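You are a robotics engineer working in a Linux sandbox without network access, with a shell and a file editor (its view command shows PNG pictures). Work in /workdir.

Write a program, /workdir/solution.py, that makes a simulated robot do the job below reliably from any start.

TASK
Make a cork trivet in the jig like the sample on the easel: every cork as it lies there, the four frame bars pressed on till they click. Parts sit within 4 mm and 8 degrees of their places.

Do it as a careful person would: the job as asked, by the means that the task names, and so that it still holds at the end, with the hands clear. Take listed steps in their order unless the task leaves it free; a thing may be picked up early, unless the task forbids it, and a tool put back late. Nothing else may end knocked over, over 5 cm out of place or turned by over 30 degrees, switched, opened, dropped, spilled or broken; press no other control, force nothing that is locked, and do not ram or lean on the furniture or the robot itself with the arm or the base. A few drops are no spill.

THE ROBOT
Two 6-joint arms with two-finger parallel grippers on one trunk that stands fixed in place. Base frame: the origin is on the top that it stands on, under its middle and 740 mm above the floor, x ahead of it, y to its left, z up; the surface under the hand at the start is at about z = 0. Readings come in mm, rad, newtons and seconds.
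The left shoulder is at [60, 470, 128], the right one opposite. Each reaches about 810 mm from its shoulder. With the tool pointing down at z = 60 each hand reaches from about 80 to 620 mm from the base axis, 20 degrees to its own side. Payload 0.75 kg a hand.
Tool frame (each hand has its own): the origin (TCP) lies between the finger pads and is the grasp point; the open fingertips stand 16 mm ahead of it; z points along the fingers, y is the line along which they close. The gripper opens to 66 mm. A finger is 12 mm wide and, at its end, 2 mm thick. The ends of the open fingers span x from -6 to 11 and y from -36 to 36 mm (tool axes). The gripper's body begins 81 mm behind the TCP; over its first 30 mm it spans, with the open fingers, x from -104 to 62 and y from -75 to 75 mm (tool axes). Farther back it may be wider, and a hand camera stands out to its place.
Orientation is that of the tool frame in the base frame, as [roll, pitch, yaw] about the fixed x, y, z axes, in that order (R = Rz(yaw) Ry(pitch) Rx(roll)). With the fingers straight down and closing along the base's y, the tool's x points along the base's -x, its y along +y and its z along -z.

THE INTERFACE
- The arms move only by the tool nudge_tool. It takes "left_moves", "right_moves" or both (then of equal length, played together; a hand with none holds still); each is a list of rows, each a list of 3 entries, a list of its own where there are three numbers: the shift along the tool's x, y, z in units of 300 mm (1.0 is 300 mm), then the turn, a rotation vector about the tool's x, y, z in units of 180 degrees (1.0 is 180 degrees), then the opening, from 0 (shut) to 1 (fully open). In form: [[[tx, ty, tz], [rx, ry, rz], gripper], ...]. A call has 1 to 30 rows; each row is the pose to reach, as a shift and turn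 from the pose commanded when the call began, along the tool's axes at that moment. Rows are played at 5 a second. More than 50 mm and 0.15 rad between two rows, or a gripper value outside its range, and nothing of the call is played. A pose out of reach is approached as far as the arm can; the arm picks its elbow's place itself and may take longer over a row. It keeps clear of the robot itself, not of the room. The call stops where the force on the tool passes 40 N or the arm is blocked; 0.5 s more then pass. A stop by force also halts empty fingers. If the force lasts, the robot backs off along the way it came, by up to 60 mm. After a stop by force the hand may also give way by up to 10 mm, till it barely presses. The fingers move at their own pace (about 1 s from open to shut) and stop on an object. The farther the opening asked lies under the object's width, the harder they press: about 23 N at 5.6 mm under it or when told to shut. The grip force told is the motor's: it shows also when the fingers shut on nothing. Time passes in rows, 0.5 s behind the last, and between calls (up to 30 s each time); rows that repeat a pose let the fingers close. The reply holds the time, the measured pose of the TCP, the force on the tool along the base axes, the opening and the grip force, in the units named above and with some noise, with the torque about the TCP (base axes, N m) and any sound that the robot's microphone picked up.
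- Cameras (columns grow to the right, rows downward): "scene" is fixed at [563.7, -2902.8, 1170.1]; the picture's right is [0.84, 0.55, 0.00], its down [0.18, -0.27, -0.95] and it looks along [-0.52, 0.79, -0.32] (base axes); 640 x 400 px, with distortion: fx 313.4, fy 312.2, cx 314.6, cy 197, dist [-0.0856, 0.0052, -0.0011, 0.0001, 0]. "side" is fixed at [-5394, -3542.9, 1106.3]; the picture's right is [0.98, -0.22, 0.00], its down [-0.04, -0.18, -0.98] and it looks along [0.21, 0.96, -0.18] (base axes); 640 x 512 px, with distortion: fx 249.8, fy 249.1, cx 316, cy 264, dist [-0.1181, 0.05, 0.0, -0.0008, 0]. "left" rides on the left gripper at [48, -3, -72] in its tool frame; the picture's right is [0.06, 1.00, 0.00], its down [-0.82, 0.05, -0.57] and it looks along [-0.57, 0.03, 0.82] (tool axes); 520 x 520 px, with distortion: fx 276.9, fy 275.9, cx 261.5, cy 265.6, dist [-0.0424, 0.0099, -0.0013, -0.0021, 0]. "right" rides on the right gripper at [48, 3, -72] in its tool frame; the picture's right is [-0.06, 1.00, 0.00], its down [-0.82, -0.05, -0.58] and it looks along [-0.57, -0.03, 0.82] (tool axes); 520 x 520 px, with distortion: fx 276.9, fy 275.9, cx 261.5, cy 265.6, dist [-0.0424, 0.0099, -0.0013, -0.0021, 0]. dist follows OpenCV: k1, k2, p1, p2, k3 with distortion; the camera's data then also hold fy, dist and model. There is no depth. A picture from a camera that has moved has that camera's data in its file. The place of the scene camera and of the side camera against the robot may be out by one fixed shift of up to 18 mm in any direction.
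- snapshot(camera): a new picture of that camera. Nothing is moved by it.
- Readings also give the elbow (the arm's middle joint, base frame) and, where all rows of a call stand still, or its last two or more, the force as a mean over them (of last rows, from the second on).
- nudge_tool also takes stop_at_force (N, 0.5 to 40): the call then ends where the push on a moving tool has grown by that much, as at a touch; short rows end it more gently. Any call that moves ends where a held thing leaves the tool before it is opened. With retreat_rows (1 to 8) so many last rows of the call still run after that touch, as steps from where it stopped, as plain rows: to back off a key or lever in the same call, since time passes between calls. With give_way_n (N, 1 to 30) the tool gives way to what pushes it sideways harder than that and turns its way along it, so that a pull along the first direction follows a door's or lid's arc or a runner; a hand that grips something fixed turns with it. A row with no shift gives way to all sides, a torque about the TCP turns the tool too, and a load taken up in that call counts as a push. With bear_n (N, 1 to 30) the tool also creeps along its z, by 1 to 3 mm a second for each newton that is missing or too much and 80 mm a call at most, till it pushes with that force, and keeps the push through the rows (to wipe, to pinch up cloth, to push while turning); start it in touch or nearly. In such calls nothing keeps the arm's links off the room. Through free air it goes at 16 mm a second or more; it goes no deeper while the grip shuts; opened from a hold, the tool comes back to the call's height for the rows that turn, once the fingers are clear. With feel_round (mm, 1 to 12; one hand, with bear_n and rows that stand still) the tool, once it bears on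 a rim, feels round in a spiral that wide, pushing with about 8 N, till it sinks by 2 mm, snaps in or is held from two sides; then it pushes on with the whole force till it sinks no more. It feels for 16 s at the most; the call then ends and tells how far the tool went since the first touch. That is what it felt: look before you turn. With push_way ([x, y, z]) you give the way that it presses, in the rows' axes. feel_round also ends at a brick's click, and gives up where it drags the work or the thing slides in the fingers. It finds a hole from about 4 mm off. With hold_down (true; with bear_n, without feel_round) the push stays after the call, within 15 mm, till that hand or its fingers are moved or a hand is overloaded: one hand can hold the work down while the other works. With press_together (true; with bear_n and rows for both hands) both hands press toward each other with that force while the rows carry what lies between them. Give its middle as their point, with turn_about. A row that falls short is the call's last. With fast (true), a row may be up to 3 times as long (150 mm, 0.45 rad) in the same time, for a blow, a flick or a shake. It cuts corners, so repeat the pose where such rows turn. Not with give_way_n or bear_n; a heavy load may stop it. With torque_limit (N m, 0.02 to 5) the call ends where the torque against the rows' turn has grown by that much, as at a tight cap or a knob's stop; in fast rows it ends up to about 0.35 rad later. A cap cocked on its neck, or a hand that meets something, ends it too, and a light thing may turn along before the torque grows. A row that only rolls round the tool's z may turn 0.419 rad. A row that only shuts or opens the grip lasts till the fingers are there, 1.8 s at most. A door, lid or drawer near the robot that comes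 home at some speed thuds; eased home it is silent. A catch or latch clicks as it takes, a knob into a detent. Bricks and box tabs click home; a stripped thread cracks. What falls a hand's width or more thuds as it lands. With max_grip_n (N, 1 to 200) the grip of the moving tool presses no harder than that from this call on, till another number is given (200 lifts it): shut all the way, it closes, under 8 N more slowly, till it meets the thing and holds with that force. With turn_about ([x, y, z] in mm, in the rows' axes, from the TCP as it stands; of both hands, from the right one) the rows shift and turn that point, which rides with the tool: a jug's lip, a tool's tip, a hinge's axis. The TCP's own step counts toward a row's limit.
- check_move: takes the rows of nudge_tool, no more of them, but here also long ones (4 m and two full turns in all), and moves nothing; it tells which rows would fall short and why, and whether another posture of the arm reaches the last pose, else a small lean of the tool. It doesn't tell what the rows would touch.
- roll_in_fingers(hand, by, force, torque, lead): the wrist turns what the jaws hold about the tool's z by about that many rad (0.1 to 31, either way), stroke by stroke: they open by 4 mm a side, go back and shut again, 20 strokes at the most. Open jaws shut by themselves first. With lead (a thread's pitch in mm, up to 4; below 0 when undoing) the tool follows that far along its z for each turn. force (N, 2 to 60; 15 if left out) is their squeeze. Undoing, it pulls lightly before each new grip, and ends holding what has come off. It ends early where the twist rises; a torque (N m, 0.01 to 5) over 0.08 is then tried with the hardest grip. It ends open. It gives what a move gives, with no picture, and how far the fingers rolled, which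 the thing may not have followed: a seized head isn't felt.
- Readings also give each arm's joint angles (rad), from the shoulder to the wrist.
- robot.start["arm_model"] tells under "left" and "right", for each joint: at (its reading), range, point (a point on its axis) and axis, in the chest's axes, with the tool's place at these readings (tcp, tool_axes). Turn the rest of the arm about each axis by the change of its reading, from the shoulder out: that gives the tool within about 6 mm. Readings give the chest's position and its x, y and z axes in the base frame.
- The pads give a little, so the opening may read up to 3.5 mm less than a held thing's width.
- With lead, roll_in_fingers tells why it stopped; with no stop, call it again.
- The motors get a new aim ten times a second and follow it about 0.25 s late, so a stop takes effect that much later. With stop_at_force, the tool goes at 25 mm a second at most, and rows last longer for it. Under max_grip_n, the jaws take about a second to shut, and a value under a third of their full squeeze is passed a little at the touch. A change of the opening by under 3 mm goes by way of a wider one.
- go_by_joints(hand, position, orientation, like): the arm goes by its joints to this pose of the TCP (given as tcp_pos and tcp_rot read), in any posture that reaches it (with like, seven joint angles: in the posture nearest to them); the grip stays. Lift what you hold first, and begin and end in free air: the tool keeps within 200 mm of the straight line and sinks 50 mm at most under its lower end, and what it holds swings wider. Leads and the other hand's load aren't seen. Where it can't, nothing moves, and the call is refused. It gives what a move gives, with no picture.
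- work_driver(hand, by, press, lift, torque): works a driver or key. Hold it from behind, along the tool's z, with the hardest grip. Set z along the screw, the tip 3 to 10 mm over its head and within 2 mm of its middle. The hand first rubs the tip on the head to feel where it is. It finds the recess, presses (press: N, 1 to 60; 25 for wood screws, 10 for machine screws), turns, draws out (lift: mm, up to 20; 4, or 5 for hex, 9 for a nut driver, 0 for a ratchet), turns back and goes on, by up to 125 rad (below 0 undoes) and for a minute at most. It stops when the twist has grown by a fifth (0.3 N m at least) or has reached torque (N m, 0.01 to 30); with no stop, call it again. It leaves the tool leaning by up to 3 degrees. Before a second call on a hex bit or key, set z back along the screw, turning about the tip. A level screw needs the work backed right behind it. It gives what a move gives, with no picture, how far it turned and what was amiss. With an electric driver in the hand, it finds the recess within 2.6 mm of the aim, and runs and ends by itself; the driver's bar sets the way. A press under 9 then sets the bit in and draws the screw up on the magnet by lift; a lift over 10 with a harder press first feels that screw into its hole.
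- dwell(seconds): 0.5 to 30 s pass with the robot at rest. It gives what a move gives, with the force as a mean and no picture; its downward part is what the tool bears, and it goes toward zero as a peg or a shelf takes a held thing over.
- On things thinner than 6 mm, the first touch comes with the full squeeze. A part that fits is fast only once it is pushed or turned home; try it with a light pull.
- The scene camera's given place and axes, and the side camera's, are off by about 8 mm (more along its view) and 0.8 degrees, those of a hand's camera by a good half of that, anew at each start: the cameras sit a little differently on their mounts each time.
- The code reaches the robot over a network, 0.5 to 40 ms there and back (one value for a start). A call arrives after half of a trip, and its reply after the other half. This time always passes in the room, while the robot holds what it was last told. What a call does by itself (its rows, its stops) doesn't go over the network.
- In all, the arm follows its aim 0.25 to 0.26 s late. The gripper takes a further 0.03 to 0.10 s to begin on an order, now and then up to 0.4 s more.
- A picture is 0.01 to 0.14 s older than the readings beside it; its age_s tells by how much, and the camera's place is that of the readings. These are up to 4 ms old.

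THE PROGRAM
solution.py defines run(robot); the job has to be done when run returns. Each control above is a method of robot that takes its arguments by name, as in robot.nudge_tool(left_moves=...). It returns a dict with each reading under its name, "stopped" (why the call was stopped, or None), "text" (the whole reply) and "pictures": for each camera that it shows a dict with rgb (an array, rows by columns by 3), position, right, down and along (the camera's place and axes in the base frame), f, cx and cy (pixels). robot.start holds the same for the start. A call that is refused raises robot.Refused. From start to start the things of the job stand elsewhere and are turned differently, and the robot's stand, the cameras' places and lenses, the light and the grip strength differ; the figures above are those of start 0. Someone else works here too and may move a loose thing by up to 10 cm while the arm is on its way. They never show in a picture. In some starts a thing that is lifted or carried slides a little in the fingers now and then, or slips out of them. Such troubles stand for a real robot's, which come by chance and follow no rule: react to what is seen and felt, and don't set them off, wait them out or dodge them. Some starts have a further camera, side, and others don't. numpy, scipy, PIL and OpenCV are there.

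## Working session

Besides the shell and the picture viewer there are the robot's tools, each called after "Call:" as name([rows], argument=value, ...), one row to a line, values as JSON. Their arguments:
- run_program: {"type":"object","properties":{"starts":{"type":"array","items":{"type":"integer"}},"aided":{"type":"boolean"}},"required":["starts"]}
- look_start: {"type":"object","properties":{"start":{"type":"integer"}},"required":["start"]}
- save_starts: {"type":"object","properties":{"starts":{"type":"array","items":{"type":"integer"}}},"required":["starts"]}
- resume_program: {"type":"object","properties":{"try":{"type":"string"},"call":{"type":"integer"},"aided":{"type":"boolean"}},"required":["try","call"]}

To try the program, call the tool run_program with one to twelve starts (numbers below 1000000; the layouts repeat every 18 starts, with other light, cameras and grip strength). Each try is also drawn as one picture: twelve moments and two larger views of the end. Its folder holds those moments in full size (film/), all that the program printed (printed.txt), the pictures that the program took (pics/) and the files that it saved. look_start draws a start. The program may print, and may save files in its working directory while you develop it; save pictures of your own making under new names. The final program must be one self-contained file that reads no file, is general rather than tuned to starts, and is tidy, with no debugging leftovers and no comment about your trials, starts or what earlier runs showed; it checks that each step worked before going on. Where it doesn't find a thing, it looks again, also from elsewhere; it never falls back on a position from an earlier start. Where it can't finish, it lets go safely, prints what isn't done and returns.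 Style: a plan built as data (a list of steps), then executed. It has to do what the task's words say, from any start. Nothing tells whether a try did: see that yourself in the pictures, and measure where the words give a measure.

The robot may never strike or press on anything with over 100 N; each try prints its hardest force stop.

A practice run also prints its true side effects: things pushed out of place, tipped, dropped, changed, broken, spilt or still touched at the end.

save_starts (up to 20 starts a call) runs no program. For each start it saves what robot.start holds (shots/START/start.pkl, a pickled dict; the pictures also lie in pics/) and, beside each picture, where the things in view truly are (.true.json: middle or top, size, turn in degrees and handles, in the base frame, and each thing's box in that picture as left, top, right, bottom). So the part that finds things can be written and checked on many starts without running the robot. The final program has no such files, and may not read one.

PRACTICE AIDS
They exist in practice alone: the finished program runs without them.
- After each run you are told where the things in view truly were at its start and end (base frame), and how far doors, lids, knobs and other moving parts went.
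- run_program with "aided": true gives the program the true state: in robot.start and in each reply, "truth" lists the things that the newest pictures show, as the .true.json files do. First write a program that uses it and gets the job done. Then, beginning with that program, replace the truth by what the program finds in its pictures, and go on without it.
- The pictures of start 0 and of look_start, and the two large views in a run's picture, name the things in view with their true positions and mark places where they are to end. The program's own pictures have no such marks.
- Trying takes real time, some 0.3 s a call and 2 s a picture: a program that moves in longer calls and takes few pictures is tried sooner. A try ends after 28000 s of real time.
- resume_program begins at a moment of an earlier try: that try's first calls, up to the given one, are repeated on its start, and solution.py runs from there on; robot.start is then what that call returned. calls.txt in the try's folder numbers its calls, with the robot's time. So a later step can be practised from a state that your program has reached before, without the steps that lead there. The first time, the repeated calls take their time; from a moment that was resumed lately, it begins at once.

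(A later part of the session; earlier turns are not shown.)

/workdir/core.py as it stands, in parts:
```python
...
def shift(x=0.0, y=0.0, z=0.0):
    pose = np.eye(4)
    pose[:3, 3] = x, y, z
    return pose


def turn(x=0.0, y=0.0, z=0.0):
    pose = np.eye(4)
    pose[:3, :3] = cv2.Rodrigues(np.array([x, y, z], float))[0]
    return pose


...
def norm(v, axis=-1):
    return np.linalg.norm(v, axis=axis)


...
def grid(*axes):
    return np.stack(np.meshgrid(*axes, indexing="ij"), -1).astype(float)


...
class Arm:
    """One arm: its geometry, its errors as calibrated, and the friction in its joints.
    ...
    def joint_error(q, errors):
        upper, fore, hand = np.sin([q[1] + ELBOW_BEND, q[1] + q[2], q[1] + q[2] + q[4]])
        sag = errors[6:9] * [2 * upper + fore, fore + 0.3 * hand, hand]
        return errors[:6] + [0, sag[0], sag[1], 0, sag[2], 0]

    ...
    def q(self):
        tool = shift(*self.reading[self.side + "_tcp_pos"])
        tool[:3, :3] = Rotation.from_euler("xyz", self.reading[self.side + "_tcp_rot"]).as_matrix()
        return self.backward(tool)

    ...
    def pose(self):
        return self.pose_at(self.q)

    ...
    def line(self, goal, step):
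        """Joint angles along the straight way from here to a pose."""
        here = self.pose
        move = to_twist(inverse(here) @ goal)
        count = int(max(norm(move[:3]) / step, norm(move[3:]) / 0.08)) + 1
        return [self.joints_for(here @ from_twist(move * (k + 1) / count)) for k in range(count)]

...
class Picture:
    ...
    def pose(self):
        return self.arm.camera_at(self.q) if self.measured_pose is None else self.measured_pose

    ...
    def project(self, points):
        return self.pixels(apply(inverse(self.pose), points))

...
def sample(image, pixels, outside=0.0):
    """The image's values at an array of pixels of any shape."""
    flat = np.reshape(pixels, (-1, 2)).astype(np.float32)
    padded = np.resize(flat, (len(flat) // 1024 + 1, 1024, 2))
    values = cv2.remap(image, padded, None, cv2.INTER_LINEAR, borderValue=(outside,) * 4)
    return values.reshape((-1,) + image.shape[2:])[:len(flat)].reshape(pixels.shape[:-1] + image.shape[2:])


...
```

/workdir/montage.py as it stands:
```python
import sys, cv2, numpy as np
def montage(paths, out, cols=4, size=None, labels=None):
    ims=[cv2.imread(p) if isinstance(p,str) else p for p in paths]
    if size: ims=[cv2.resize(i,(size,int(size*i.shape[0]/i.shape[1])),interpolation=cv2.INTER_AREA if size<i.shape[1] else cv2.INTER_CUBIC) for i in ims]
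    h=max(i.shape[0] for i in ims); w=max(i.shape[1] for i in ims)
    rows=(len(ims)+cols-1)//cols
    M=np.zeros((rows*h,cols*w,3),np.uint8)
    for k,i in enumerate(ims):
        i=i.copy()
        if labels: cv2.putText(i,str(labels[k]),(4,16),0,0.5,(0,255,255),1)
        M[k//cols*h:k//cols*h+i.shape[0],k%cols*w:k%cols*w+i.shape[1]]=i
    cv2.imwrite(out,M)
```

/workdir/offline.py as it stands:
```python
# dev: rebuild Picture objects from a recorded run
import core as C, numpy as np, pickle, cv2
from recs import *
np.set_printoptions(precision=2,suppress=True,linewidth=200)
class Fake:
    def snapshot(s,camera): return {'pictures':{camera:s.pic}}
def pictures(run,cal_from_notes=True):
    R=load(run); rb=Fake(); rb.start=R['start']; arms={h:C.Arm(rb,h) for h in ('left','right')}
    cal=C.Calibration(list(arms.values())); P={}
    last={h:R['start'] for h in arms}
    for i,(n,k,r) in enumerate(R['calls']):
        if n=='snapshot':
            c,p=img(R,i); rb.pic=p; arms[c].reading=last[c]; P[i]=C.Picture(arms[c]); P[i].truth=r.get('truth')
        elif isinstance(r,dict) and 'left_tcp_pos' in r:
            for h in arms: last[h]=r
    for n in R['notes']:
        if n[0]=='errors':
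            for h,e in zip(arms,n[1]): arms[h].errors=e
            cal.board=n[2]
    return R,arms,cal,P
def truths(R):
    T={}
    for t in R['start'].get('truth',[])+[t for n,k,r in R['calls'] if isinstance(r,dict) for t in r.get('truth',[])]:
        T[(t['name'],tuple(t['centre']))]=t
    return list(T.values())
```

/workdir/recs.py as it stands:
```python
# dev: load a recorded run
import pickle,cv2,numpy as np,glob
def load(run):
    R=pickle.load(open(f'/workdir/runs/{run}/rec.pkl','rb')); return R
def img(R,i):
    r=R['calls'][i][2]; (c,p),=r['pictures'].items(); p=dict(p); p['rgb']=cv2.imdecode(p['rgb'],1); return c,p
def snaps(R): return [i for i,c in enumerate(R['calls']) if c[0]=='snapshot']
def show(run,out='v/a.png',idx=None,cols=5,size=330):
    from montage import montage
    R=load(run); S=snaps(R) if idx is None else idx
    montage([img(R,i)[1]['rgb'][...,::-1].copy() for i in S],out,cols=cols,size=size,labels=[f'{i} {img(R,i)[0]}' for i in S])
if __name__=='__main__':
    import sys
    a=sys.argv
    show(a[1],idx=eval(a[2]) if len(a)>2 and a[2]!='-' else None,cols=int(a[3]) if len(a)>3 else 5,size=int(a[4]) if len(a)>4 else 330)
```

Call:
run_program(starts=[0,1,2,3,4,5,6,7,8], aided=true)

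```text
start 0: the program ran to its end; ended at 4 s after 3 calls; force stops 0; side effects: none; picture: runs/012_start0/film.png
truly, at the start (base frame, mm): pale cork middle [304.0, 147.0, 18.0], turned 21.0 degrees; red cork middle [249.0, -292.0, 18.0], turned -13.0 degrees; pale cork middle [281.0, 207.0, 18.0], turned 21.0 degrees; pale cork middle [258.0, 267.0, 18.0], turned 21.0 degrees; red cork middle [264.0, -230.0, 18.0], turned -13.0 degrees; pale cork middle [236.0, 327.0, 18.0], turned 21.0 degrees; pale cork middle [252.0, 127.0, 18.0], turned 21.0 degrees; pale cork middle [229.0, 187.0, 18.0], turned 21.0 degrees; long frame bar middle [486.0, 343.0, 8.0], turned -20.0 degrees; long frame bar middle [483.0, 201.0, 8.0], turned 137.0 degrees; short frame bar middle [664.0, -230.0, 8.0], turned -138.0 degrees; short frame bar middle [374.0, -298.0, 8.0], turned -35.0 degrees; trivet board middle [320.0, -50.0, 12.0], turned -90.0 degrees; sample trivet middle [539.0, -46.0, 98.0], turned -101.0 degrees; cork rest middle [244.0, 227.0, 5.0], turned -69.0 degrees; cork rest middle [230.0, -255.0, 5.0], turned -103.0 degrees
truly, at the end (base frame, mm): pale cork middle [304.0, 147.0, 18.0], turned 21.0 degrees; red cork middle [249.0, -292.0, 18.0], turned -13.0 degrees; pale cork middle [281.0, 207.0, 18.0], turned 21.0 degrees; pale cork middle [258.0, 267.0, 18.0], turned 21.0 degrees; red cork middle [264.0, -230.0, 18.0], turned -13.0 degrees; pale cork middle [236.0, 327.0, 18.0], turned 21.0 degrees; pale cork middle [252.0, 127.0, 18.0], turned 21.0 degrees; pale cork middle [229.0, 187.0, 18.0], turned 21.0 degrees; long frame bar middle [486.0, 343.0, 8.0], turned -20.0 degrees; long frame bar middle [483.0, 201.0, 8.0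], turned 137.0 degrees; short frame bar middle [664.0, -230.0, 8.0], turned -138.0 degrees; short frame bar middle [374.0, -298.0, 8.0], turned -35.0 degrees; trivet board middle [320.0, -50.0, 12.0], turned -90.0 degrees; sample trivet middle [539.0, -46.0, 98.0], turned -101.0 degrees; cork rest middle [230.0, -255.0, 5.0], turned -103.0 degrees; cork rest middle [244.0, 227.0, 5.0], turned -69.0 degrees
Traceback (most recent call last):
  File "solution.py", line 685, in run
    try: dev_main(REC)
         ~~~~~~~~^^^^^
  File "solution.py", line 700, in dev_main
    go(a,park[a])
    ~~^^^^^^^^^^^
  File "solution.py", line 693, in go
    room.travel(a,pose); return True
    ~~~~~~~~~~~^^^^^^^^
  File "solution.py", line 654, in travel
    raise Trouble(f"the {arm.side} arm was stopped: {stopped}")
<run_path>.Trouble: the left arm was stopped: stopped in row 10 (left hand): the arm was blocked (upper arm on something outside); the commanded pose is now the measured one

start 1: the program ran to its end; ended at 75 s after 50 calls; force stops 0; side effects: none; picture: runs/012_start1/film.png
truly, at the start (base frame, mm): pale cork middle [358.0, 248.0, 18.0], turned 2.0 degrees; red cork middle [253.0, -172.0, 18.0], turned 40.0 degrees; pale cork middle [356.0, 312.0, 18.0], turned 2.0 degrees; pale cork middle [354.0, 376.0, 18.0], turned 2.0 degrees; red cork middle [212.0, -122.0, 18.0], turned 40.0 degrees; pale cork middle [351.0, 440.0, 18.0], turned 2.0 degrees; pale cork middle [302.0, 246.0, 18.0], turned 2.0 degrees; red cork middle [210.0, -207.0, 18.0], turned 40.0 degrees; pale cork middle [300.0, 310.0, 18.0], turned 2.0 degrees; pale cork middle [298.0, 374.0, 18.0], turned 2.0 degrees; red cork middle [169.0, -158.0, 18.0], turned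 40.0 degrees; pale cork middle [295.0, 438.0, 18.0], turned 2.0 degrees; gold capped cork middle [222.0, -360.0, 14.0], turned 152.0 degrees; long frame bar middle [513.0, 277.0, 8.0], turned 55.0 degrees; long frame bar middle [38.0, 219.0, 8.0], turned -69.0 degrees; short frame bar middle [424.0, -141.0, 8.0], turned -66.0 degrees
truly, at the end (base frame, mm): pale cork middle [358.0, 248.0, 18.0], turned 2.0 degrees; red cork middle [253.0, -172.0, 18.0], turned 40.0 degrees; pale cork middle [356.0, 312.0, 18.0], turned 2.0 degrees; pale cork middle [354.0, 376.0, 18.0], turned 2.0 degrees; red cork middle [212.0, -122.0, 18.0], turned 40.0 degrees; pale cork middle [351.0, 440.0, 18.0], turned 2.0 degrees; pale cork middle [302.0, 246.0, 18.0], turned 2.0 degrees; red cork middle [210.0, -207.0, 18.0], turned 40.0 degrees; pale cork middle [300.0, 310.0, 18.0], turned 2.0 degrees; pale cork middle [298.0, 374.0, 18.0], turned 2.0 degrees; red cork middle [169.0, -158.0, 18.0], turned 40.0 degrees; pale cork middle [295.0, 438.0, 18.0], turned 2.0 degrees; gold capped cork middle [222.0, -360.0, 14.0], turned 152.0 degrees; long frame bar middle [513.0, 277.0, 8.0], turned 55.0 degrees; long frame bar middle [38.0, 219.0, 8.0], turned -69.0 degrees; short frame bar middle [424.0, -141.0, 8.0], turned -66.0 degrees
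fingers 1 1 1 1 1 1 1 [ 0.32 -0.18 -0.06] 1 [-0.27 -0.27 -0.02] 
fingers 1 1 1 1 1 1 1 [ 1.1   0.53 -0.18] 1 [-0.47  0.13 -0.41] 
[267.03  48.21] 0.16982095718097281

start 2: the program ran to its end; ended at 75 s after 50 calls; force stops 0; side effects: none; picture: runs/012_start2/film.png
truly, at the start (base frame, mm): pale cork middle [263.0, 235.0, 18.0], turned 0.0 degrees; red cork middle [277.0, -154.0, 18.0], turned 19.0 degrees; pale cork middle [263.0, 299.0, 18.0], turned 0.0 degrees; pale cork middle [263.0, 363.0, 18.0], turned 0.0 degrees; red cork middle [256.0, -94.0, 18.0], turned 19.0 degrees; pale cork middle [262.0, 427.0, 18.0], turned 0.0 degrees; pale cork middle [207.0, 235.0, 18.0], turned 0.0 degrees; red cork middle [224.0, -173.0, 18.0], turned 19.0 degrees; pale cork middle [207.0, 299.0, 18.0], turned 0.0 degrees; pale cork middle [207.0, 363.0, 18.0], turned 0.0 degrees; red cork middle [203.0, -112.0, 18.0], turned 19.0 degrees; pale cork middle [206.0, 427.0, 18.0], turned 0.0 degrees; gold capped cork middle [155.0, -314.0, 14.0], turned -134.0 degrees; long frame bar middle [472.0, 269.0, 8.0], turned 65.0 degrees; long frame bar middle [430.0, 445.0, 8.0], turned -109.0 degrees; short frame bar middle [352.0, -150.0, 8.0], turned 12.0 degrees
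truly, at the end (base frame, mm): pale cork middle [263.0, 235.0, 18.0], turned 0.0 degrees; red cork middle [277.0, -154.0, 18.0], turned 19.0 degrees; pale cork middle [263.0, 299.0, 18.0], turned 0.0 degrees; pale cork middle [263.0, 363.0, 18.0], turned 0.0 degrees; red cork middle [256.0, -94.0, 18.0], turned 19.0 degrees; pale cork middle [262.0, 427.0, 18.0], turned 0.0 degrees; pale cork middle [207.0, 235.0, 18.0], turned 0.0 degrees; red cork middle [224.0, -173.0, 18.0], turned 19.0 degrees; pale cork middle [207.0, 299.0, 18.0], turned 0.0 degrees; pale cork middle [207.0, 363.0, 18.0], turned 0.0 degrees; red cork middle [203.0, -112.0, 18.0], turned 19.0 degrees; pale cork middle [206.0, 427.0, 18.0], turned 0.0 degrees; gold capped cork middle [155.0, -314.0, 14.0], turned -134.0 degrees; long frame bar middle [472.0, 269.0, 8.0], turned 65.0 degrees; long frame bar middle [430.0, 445.0, 8.0], turned -109.0 degrees; short frame bar middle [352.0, -150.0, 8.0], turned 12.0 degrees
fingers 1 1 1 1 1 1 1 [ 0.54  0.12 -0.71] 1 [-0.24 -0.34 -0.16] 
fingers 1 1 1 1 1 1 1 [ 0.11  0.04 -0.06] 1 [-0.52 -0.01 -0.01] 
[269.83  50.27] -0.3386757269227965

start 3: the program ran to its end; ended at 74 s after 50 calls; force stops 0; side effects: none; picture: runs/012_start3/film.png
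truly, at the start (base frame, mm): pale cork middle [233.0, 286.0, 18.0], turned -7.0 degrees; red cork middle [332.0, -212.0, 18.0], turned -31.0 degrees; pale cork middle [241.0, 349.0, 18.0], turned -7.0 degrees; pale cork middle [249.0, 413.0, 18.0], turned -7.0 degrees; red cork middle [365.0, -157.0, 18.0], turned -31.0 degrees; pale cork middle [258.0, 476.0, 18.0], turned -7.0 degrees; pale cork middle [178.0, 293.0, 18.0], turned -7.0 degrees; red cork middle [284.0, -183.0, 18.0], turned -31.0 degrees; pale cork middle [186.0, 356.0, 18.0], turned -7.0 degrees; pale cork middle [194.0, 420.0, 18.0], turned -7.0 degrees; red cork middle [317.0, -128.0, 18.0], turned -31.0 degrees; pale cork middle [202.0, 483.0, 18.0], turned -7.0 degrees; gold capped cork middle [112.0, 66.0, 14.0], turned 77.0 degrees; long frame bar middle [345.0, 438.0, 8.0], turned -93.0 degrees; long frame bar middle [532.0, 349.0, 8.0], turned 59.0 degrees; short frame bar middle [355.0, -47.0, 8.0], turned -85.0 degrees
truly, at the end (base frame, mm): pale cork middle [233.0, 286.0, 18.0], turned -7.0 degrees; red cork middle [332.0, -212.0, 18.0], turned -31.0 degrees; pale cork middle [241.0, 349.0, 18.0], turned -7.0 degrees; pale cork middle [249.0, 413.0, 18.0], turned -7.0 degrees; red cork middle [365.0, -157.0, 18.0], turned -31.0 degrees; pale cork middle [258.0, 476.0, 18.0], turned -7.0 degrees; pale cork middle [178.0, 293.0, 18.0], turned -7.0 degrees; red cork middle [284.0, -183.0, 18.0], turned -31.0 degrees; pale cork middle [186.0, 356.0, 18.0], turned -7.0 degrees; pale cork middle [194.0, 420.0, 18.0], turned -7.0 degrees; red cork middle [317.0, -128.0, 18.0], turned -31.0 degrees; pale cork middle [202.0, 483.0, 18.0], turned -7.0 degrees; gold capped cork middle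 [112.0, 66.0, 14.0], turned 77.0 degrees; long frame bar middle [345.0, 438.0, 8.0], turned -93.0 degrees; long frame bar middle [532.0, 349.0, 8.0], turned 59.0 degrees; short frame bar middle [355.0, -47.0, 8.0], turned -85.0 degrees
fingers 1 1 1 1 1 1 1 [ 0.83 -0.42 -0.39] 1 [0.04 0.18 0.16] 
fingers 1 1 1 1 1 1 1 [ 1.   -0.78 -0.48] 1 [-0.28 -0.27  0.08] 
[321.11  96.01] -0.4837441733510872

start 4: the program ran to its end; ended at 75 s after 50 calls; force stops 0; side effects: none; picture: runs/012_start4/film.png
truly, at the start (base frame, mm): pale cork middle [336.0, 251.0, 18.0], turned -5.0 degrees; red cork middle [392.0, -254.0, 18.0], turned -20.0 degrees; pale cork middle [342.0, 315.0, 18.0], turned -5.0 degrees; pale cork middle [348.0, 378.0, 18.0], turned -5.0 degrees; red cork middle [414.0, -194.0, 18.0], turned -20.0 degrees; pale cork middle [353.0, 442.0, 18.0], turned -5.0 degrees; pale cork middle [280.0, 256.0, 18.0], turned -5.0 degrees; red cork middle [340.0, -235.0, 18.0], turned -20.0 degrees; pale cork middle [286.0, 320.0, 18.0], turned -5.0 degrees; pale cork middle [292.0, 383.0, 18.0], turned -5.0 degrees; red cork middle [361.0, -175.0, 18.0], turned -20.0 degrees; pale cork middle [298.0, 447.0, 18.0], turned -5.0 degrees; gold capped cork middle [181.0, 17.0, 14.0], turned 7.0 degrees; long frame bar middle [526.0, 364.0, 8.0], turned -96.0 degrees; short frame bar middle [528.0, -276.0, 8.0], turned 132.0 degrees; trivet board middle [320.0, 50.0, 12.0], turned -90.0 degrees
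truly, at the end (base frame, mm): red cork middle [392.0, -254.0, 18.0], turned -20.0 degrees; red cork middle [414.0, -194.0, 18.0], turned -20.0 degrees; red cork middle [340.0, -235.0, 18.0], turned -20.0 degrees; red cork middle [361.0, -175.0, 18.0], turned -20.0 degrees; gold capped cork middle [181.0, 17.0, 14.0], turned 7.0 degrees; short frame bar middle [439.0, -412.0, 8.0], turned -158.0 degrees; short frame bar middle [528.0, -276.0, 8.0], turned 132.0 degrees; cork rest middle [318.0, 349.0, 5.0], turned -95.0 degrees; cork rest middle [378.0, -215.0, 5.0], turned -110.0 degrees; trivet board middle [320.0, 50.0, 12.0], turned -90.0 degrees
fingers 1 1 1 1 1 1 1 [0.46 0.11 0.54] 1 [-0.88 -0.57 -0.08] 
fingers 1 1 1 1 1 1 1 [ 0.58 -0.35  0.49] 1 [-0.49 -0.23 -0.12] 
[320.47  56.56] 0.8281671390639149

start 5: the program ran to its end; ended at 74 s after 50 calls; force stops 0; side effects: none; picture: runs/012_start5/film.png
truly, at the start (base frame, mm): pale cork middle [317.0, 254.0, 18.0], turned 11.0 degrees; red cork middle [213.0, -230.0, 18.0], turned -28.0 degrees; pale cork middle [305.0, 317.0, 18.0], turned 11.0 degrees; pale cork middle [293.0, 379.0, 18.0], turned 11.0 degrees; red cork middle [242.0, -173.0, 18.0], turned -28.0 degrees; pale cork middle [281.0, 442.0, 18.0], turned 11.0 degrees; pale cork middle [262.0, 243.0, 18.0], turned 11.0 degrees; red cork middle [163.0, -204.0, 18.0], turned -28.0 degrees; pale cork middle [250.0, 306.0, 18.0], turned 11.0 degrees; pale cork middle [238.0, 369.0, 18.0], turned 11.0 degrees; red cork middle [193.0, -147.0, 18.0], turned -28.0 degrees; pale cork middle [226.0, 432.0, 18.0], turned 11.0 degrees; long frame bar middle [557.0, 301.0, 8.0], turned -156.0 degrees; long frame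 bar middle [395.0, 338.0, 8.0], turned 105.0 degrees; short frame bar middle [488.0, -151.0, 8.0], turned -128.0 degrees; short frame bar middle [422.0, -326.0, 8.0], turned 1.0 degrees
truly, at the end (base frame, mm): pale cork middle [317.0, 254.0, 18.0], turned 11.0 degrees; red cork middle [213.0, -230.0, 18.0], turned -28.0 degrees; pale cork middle [305.0, 317.0, 18.0], turned 11.0 degrees; pale cork middle [293.0, 379.0, 18.0], turned 11.0 degrees; red cork middle [242.0, -173.0, 18.0], turned -28.0 degrees; pale cork middle [281.0, 442.0, 18.0], turned 11.0 degrees; pale cork middle [262.0, 243.0, 18.0], turned 11.0 degrees; red cork middle [163.0, -204.0, 18.0], turned -28.0 degrees; pale cork middle [250.0, 306.0, 18.0], turned 11.0 degrees; pale cork middle [238.0, 369.0, 18.0], turned 11.0 degrees; red cork middle [193.0, -147.0, 18.0], turned -28.0 degrees; pale cork middle [226.0, 432.0, 18.0], turned 11.0 degrees; gold capped cork middle [236.0, -391.0, 14.0], turned -152.0 degrees; long frame bar middle [557.0, 301.0, 8.0], turned -156.0 degrees; long frame bar middle [395.0, 338.0, 8.0], turned 105.0 degrees; short frame bar middle [488.0, -151.0, 8.0], turned -128.0 degrees
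fingers 1 1 1 1 1 1 1 [ 0.19 -0.22 -0.4 ] 1 [ 0.06 -0.34 -0.08] 
fingers 1 1 1 1 1 1 1 [-0.32  0.79  0.  ] 1 [-0.75  0.61  0.2 ] 
[320.22  50.85] -0.22313101695701207

start 6: the program ran to its end; ended at 76 s after 50 calls; force stops 0; side effects: none; picture: runs/012_start6/film.png
truly, at the start (base frame, mm): pale cork middle [290.0, 230.0, 18.0], turned -24.0 degrees; red cork middle [398.0, -236.0, 18.0], turned 3.0 degrees; pale cork middle [317.0, 289.0, 18.0], turned -24.0 degrees; pale cork middle [343.0, 347.0, 18.0], turned -24.0 degrees; red cork middle [394.0, -172.0, 18.0], turned 3.0 degrees; pale cork middle [369.0, 405.0, 18.0], turned -24.0 degrees; pale cork middle [239.0, 253.0, 18.0], turned -24.0 degrees; red cork middle [342.0, -239.0, 18.0], turned 3.0 degrees; pale cork middle [266.0, 312.0, 18.0], turned -24.0 degrees; pale cork middle [292.0, 370.0, 18.0], turned -24.0 degrees; red cork middle [338.0, -176.0, 18.0], turned 3.0 degrees; pale cork middle [318.0, 428.0, 18.0], turned -24.0 degrees; gold capped cork middle [450.0, -386.0, 14.0], turned -95.0 degrees; long frame bar middle [529.0, 404.0, 8.0], turned -109.0 degrees; long frame bar middle [547.0, 242.0, 8.0], turned -2.0 degrees; short frame bar middle [362.0, -95.0, 8.0], turned 110.0 degrees
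truly, at the end (base frame, mm): pale cork middle [290.0, 230.0, 18.0], turned -24.0 degrees; red cork middle [398.0, -236.0, 18.0], turned 3.0 degrees; pale cork middle [317.0, 289.0, 18.0], turned -24.0 degrees; pale cork middle [343.0, 347.0, 18.0], turned -24.0 degrees; red cork middle [394.0, -172.0, 18.0], turned 3.0 degrees; pale cork middle [369.0, 405.0, 18.0], turned -24.0 degrees; pale cork middle [239.0, 253.0, 18.0], turned -24.0 degrees; red cork middle [342.0, -239.0, 18.0], turned 3.0 degrees; pale cork middle [266.0, 312.0, 18.0], turned -24.0 degrees; pale cork middle [292.0, 370.0, 18.0], turned -24.0 degrees; red cork middle [338.0, -176.0, 18.0], turned 3.0 degrees; pale cork middle [318.0, 428.0, 18.0], turned -24.0 degrees; gold capped cork middle [450.0, -386.0, 14.0], turned -95.0 degrees; long frame bar middle [529.0, 404.0, 8.0], turned -109.0 degrees; long frame bar middle [547.0, 242.0, 8.0], turned -2.0 degrees; short frame bar middle [362.0, -95.0, 8.0], turned 110.0 degrees
fingers 1 1 1 1 1 1 1 [-0.45 -0.68 -0.18] 1 [-0.38 -0.39  0.26] 
fingers 1 1 1 1 1 1 1 [0.71 0.25 0.36] 1 [-0.57  0.74 -0.14] 
[315.25  49.7 ] 0.5182239595958076

start 7: the program ran to its end; ended at 74 s after 50 calls; force stops 0; side effects: none; picture: runs/012_start7/film.png
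truly, at the start (base frame, mm): pale cork middle [307.0, 308.0, 18.0], turned 8.0 degrees; red cork middle [346.0, -203.0, 18.0], turned -21.0 degrees; pale cork middle [298.0, 371.0, 18.0], turned 8.0 degrees; pale cork middle [289.0, 435.0, 18.0], turned 8.0 degrees; red cork middle [369.0, -144.0, 18.0], turned -21.0 degrees; pale cork middle [280.0, 498.0, 18.0], turned 8.0 degrees; pale cork middle [251.0, 300.0, 18.0], turned 8.0 degrees; red cork middle [293.0, -183.0, 18.0], turned -21.0 degrees; pale cork middle [242.0, 363.0, 18.0], turned 8.0 degrees; pale cork middle [233.0, 427.0, 18.0], turned 8.0 degrees; red cork middle [316.0, -124.0, 18.0], turned -21.0 degrees; pale cork middle [224.0, 490.0, 18.0], turned 8.0 degrees; gold capped cork middle [441.0, -186.0, 14.0], turned -145.0 degrees; long frame bar middle [423.0, 400.0, 8.0], turned -112.0 degrees; long frame bar middle [588.0, 373.0, 8.0], turned 155.0 degrees; short frame bar middle [515.0, -179.0, 8.0], turned 180.0 degrees
truly, at the end (base frame, mm): pale cork middle [307.0, 308.0, 18.0], turned 8.0 degrees; red cork middle [346.0, -203.0, 18.0], turned -21.0 degrees; pale cork middle [298.0, 371.0, 18.0], turned 8.0 degrees; pale cork middle [289.0, 435.0, 18.0], turned 8.0 degrees; red cork middle [369.0, -144.0, 18.0], turned -21.0 degrees; pale cork middle [280.0, 498.0, 18.0], turned 8.0 degrees; pale cork middle [251.0, 300.0, 18.0], turned 8.0 degrees; red cork middle [293.0, -183.0, 18.0], turned -21.0 degrees; pale cork middle [242.0, 363.0, 18.0], turned 8.0 degrees; pale cork middle [233.0, 427.0, 18.0], turned 8.0 degrees; red cork middle [316.0, -124.0, 18.0], turned -21.0 degrees; pale cork middle [224.0, 490.0, 18.0], turned 8.0 degrees; gold capped cork middle [441.0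, -186.0, 14.0], turned -145.0 degrees; long frame bar middle [423.0, 400.0, 8.0], turned -112.0 degrees; long frame bar middle [588.0, 373.0, 8.0], turned 155.0 degrees; short frame bar middle [515.0, -179.0, 8.0], turned 180.0 degrees
fingers 1 1 1 1 1 1 1 [-0.16 -0.39  0.24] 1 [-0.13 -0.01  0.08] 
fingers 1 1 1 1 1 1 1 [ 0.38 -0.21  0.12] 1 [-0.52  0.34  0.03] 
[322.09  96.49] -0.8142708668089209

start 8: the program ran to its end; ended at 75 s after 50 calls; force stops 0; side effects: none; picture: runs/012_start8/film.png
truly, at the start (base frame, mm): red cork middle [294.0, -273.0, 18.0], turned 10.0 degrees; red cork middle [283.0, -210.0, 18.0], turned 10.0 degrees; red cork middle [239.0, -283.0, 18.0], turned 10.0 degrees; red cork middle [228.0, -220.0, 18.0], turned 10.0 degrees; long frame bar middle [377.0, 302.0, 8.0], turned -76.0 degrees; long frame bar middle [500.0, 236.0, 8.0], turned 153.0 degrees; short frame bar middle [517.0, -281.0, 8.0], turned 46.0 degrees; short frame bar middle [397.0, -306.0, 8.0], turned 50.0 degrees; sample trivet middle [518.0, -108.0, 98.0], turned -88.0 degrees; trivet board middle [270.0, 0.0, 12.0], turned -90.0 degrees; cork rest middle [196.0, 246.0, 5.0], turned -92.0 degrees; cork rest middle [262.0, -247.0, 5.0], turned -80.0 degrees
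truly, at the end (base frame, mm): red cork middle [294.0, -273.0, 18.0], turned 10.0 degrees; red cork middle [283.0, -210.0, 18.0], turned 10.0 degrees; red cork middle [239.0, -283.0, 18.0], turned 10.0 degrees; red cork middle [228.0, -220.0, 18.0], turned 10.0 degrees; gold capped cork middle [151.0, -175.0, 14.0], turned -52.0 degrees; short frame bar middle [517.0, -281.0, 8.0], turned 46.0 degrees; short frame bar middle [397.0, -306.0, 8.0], turned 50.0 degrees; cork rest middle [196.0, 246.0, 5.0], turned -92.0 degrees; cork rest middle [262.0, -247.0, 5.0], turned -80.0 degrees
fingers 1 1 1 1 1 1 1 [-1.59 -0.77 -0.76] 1 [-0.53 -0.63  0.25] 
fingers 1 1 1 1 1 1 1 [0.61 0.3  0.28] 1 [ 0.2   1.36 -0.13] 
[268.31   1.98] 0.21329896707177104
```

```bash
cd /workdir && cat > ortho.py <<'E'
from offline import *
from core import *
from montage import montage
def ortho(P,idx,z=0,step=2.5):
    G=grid(np.arange(900,-200,-step),np.arange(750,-700,-step),[z])[:,:,0]
    out=np.zeros(G.shape,np.float32); best=np.zeros(G.shape[:2])
    for i in idx:
        p=P[i]; px=p.project(G); v=sample(p.rgb,px); 
        ok=(px[...,0]>0)&(px[...,0]<519)&(px[...,1]>0)&(px[...,1]<519)
        free=(px[...,1]<195)|(np.abs(px[...,0]-265)<70+(px[...,1]-200)*0.3)
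        w=ok*free/norm(G-p.pose[:3,3]); m=w>best; out[m]=v[m]; best[m]=w[m]
    im=out[...,::-1].astype(np.uint8).copy()
    for x in range(-100,900,100): cv2.line(im,(0,int((900-x)/step)),(10,int((900-x)/step)),(0,255,255)); cv2.putText(im,str(x),(12,int((900-x)/step)+4),0,.35,(0,255,255))
    for y in range(-600,750,100): cv2.line(im,(int((750-y)/step),0),(int((750-y)/step),10),(0,255,255)); cv2.putText(im,str(y),(int((750-y)/step)-10,22),0,.35,(0,255,255))
    return im
if __name__=='__main__':
    import sys
    ims=[]
    for run in sys.argv[1:]:
        R,arms,cal,P=pictures(run); ims.append(ortho(P,[n[0] for n in R['notes'][:-1] if n[2] in('survey','board')]))
    montage(ims,'v/a.png',cols=3,labels=sys.argv[1:])
E
python ortho.py 011_start0 012_start{1..8}
```

```text
(no output)
```

View /workdir/v/a.png

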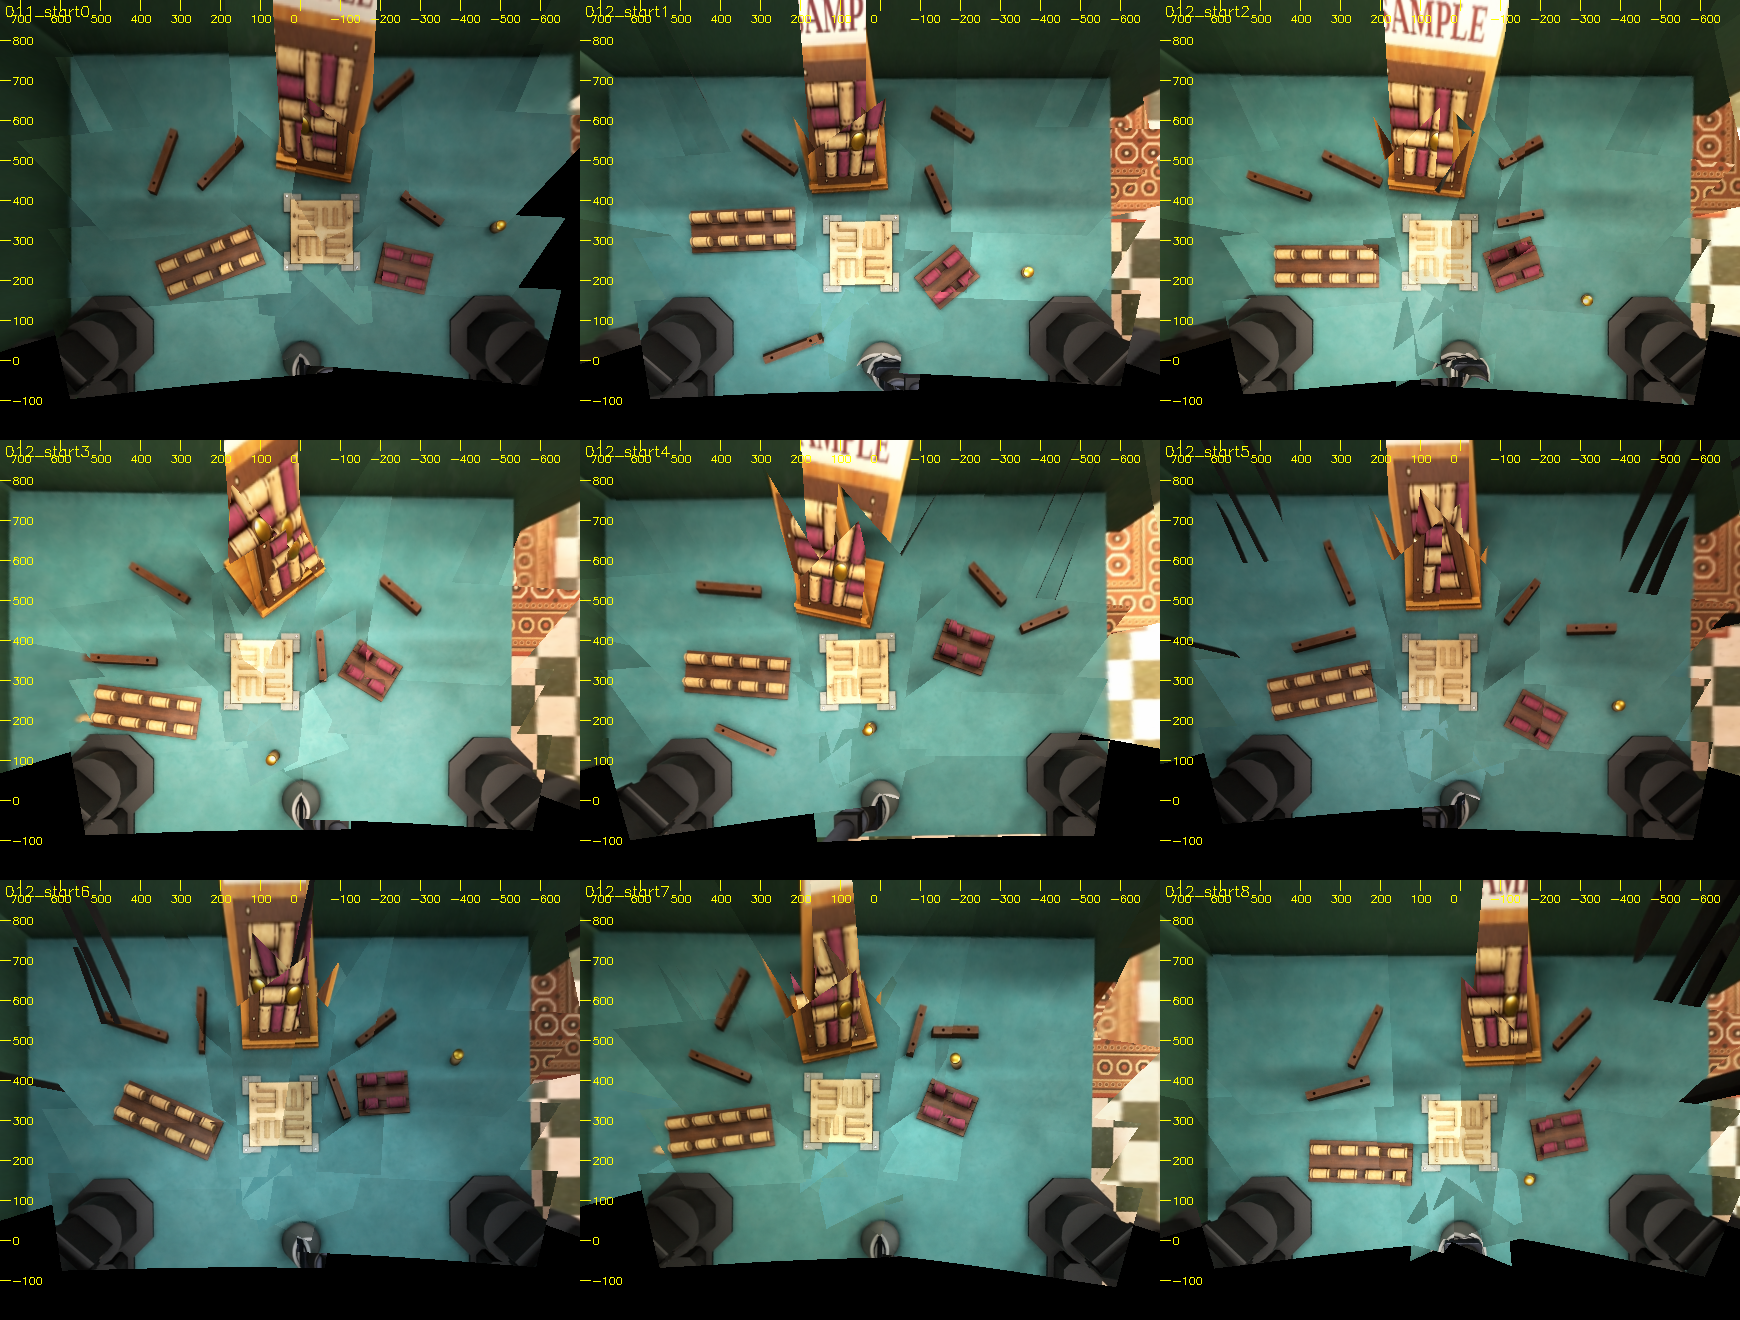

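```bash
cd /workdir && python - <<'E'
from offline import *
from core import *
R=load('012_start0'); r=R['calls'][-1][2]; print(r['text'][:900]); print(len(R['calls'][-1][1]['left_moves']))
rb=Fake(); rb.start=R['start']; a=Arm(rb,'left'); a.reading=r
R2,arms,cal,P=pictures('011_start0'); e=arms['left'].errors; q=a.q+a.joint_error(a.q,e); print(a.q,q,e[:6],cal.board[:2,3])
c=shift(*a.shoulder)@turn(z=q[0])@turn(y=q[1])@shift(z=300); print(c[:3,3])
E
python - <<'E'
import cv2
from montage import montage
import os
os.chdir('/workdir')
from recs import *
R=load('012_start3'); S=snaps(R)
montage([cv2.resize(img(R,i)[1]['rgb'][...,::-1],None,fx=1.2,fy=1.2) for i in (S[0],S[6],S[15])]+[cv2.resize(cv2.imread('start0/pics/000_scene.png')[60:260,100:300],None,fx=3,fy=3,interpolation=cv2.INTER_CUBIC)],'v/a.png',cols=2)
E
```

```text
clock: 4.4
left_tcp_pos: [218.9, 320.2, 303.1]
left_tcp_rot: [3.133, -0.011, 3.136]
left_ft_force: [-2.7, 2.6, -8.3]
left_ft_torque: [0.22, 0.17, 0.01]
left_opening: 65.7
left_finger_force: 0.1
left_joint angles: [0.754, -0.422, 0.0, 1.735, 0.002, 1.843, 0.749]
left_elbow: [9.8, 517.5, 427.6]
right_tcp_pos: [335.4, -111.9, 209.1]
right_tcp_rot: [-3.133, -0.011, -3.14]
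right_ft_force: [-3.6, -4.0, -2.3]
right_ft_torque: [0.16, -0.25, -0.02]
right_opening: 65.9
right_finger_force: 0.0
right_joint angles: [0.913, 0.337, 0.0, 1.178, 0.003, 1.642, 0.911]
right_elbow: [155.0, -347.2, 392.8]
left joints allow a turn about the tool's z of: [3.665, -2.269]
the left upper arm leant on something, up to 56 N
chest position: [-0.1, 0.0, 127.9]
chest axes: [[1.0, 0.0001, 0.0], [-0.0001, 1.0, 0.0001], [0.0, -0.0001, 1.0]]
hardest press of base, trunk or arm so far: 55 N
stops so far: 1
stopped in row 1
10
[-0.75 -0.42  1.74 -0.    1.84 -0.75] [-0.76 -0.42  1.71  0.02  1.85 -0.76] [-0.01  0.01 -0.02  0.02  0.   -0.01] [319.73 -52.82]
[-27.7  553.79 402.32]
```

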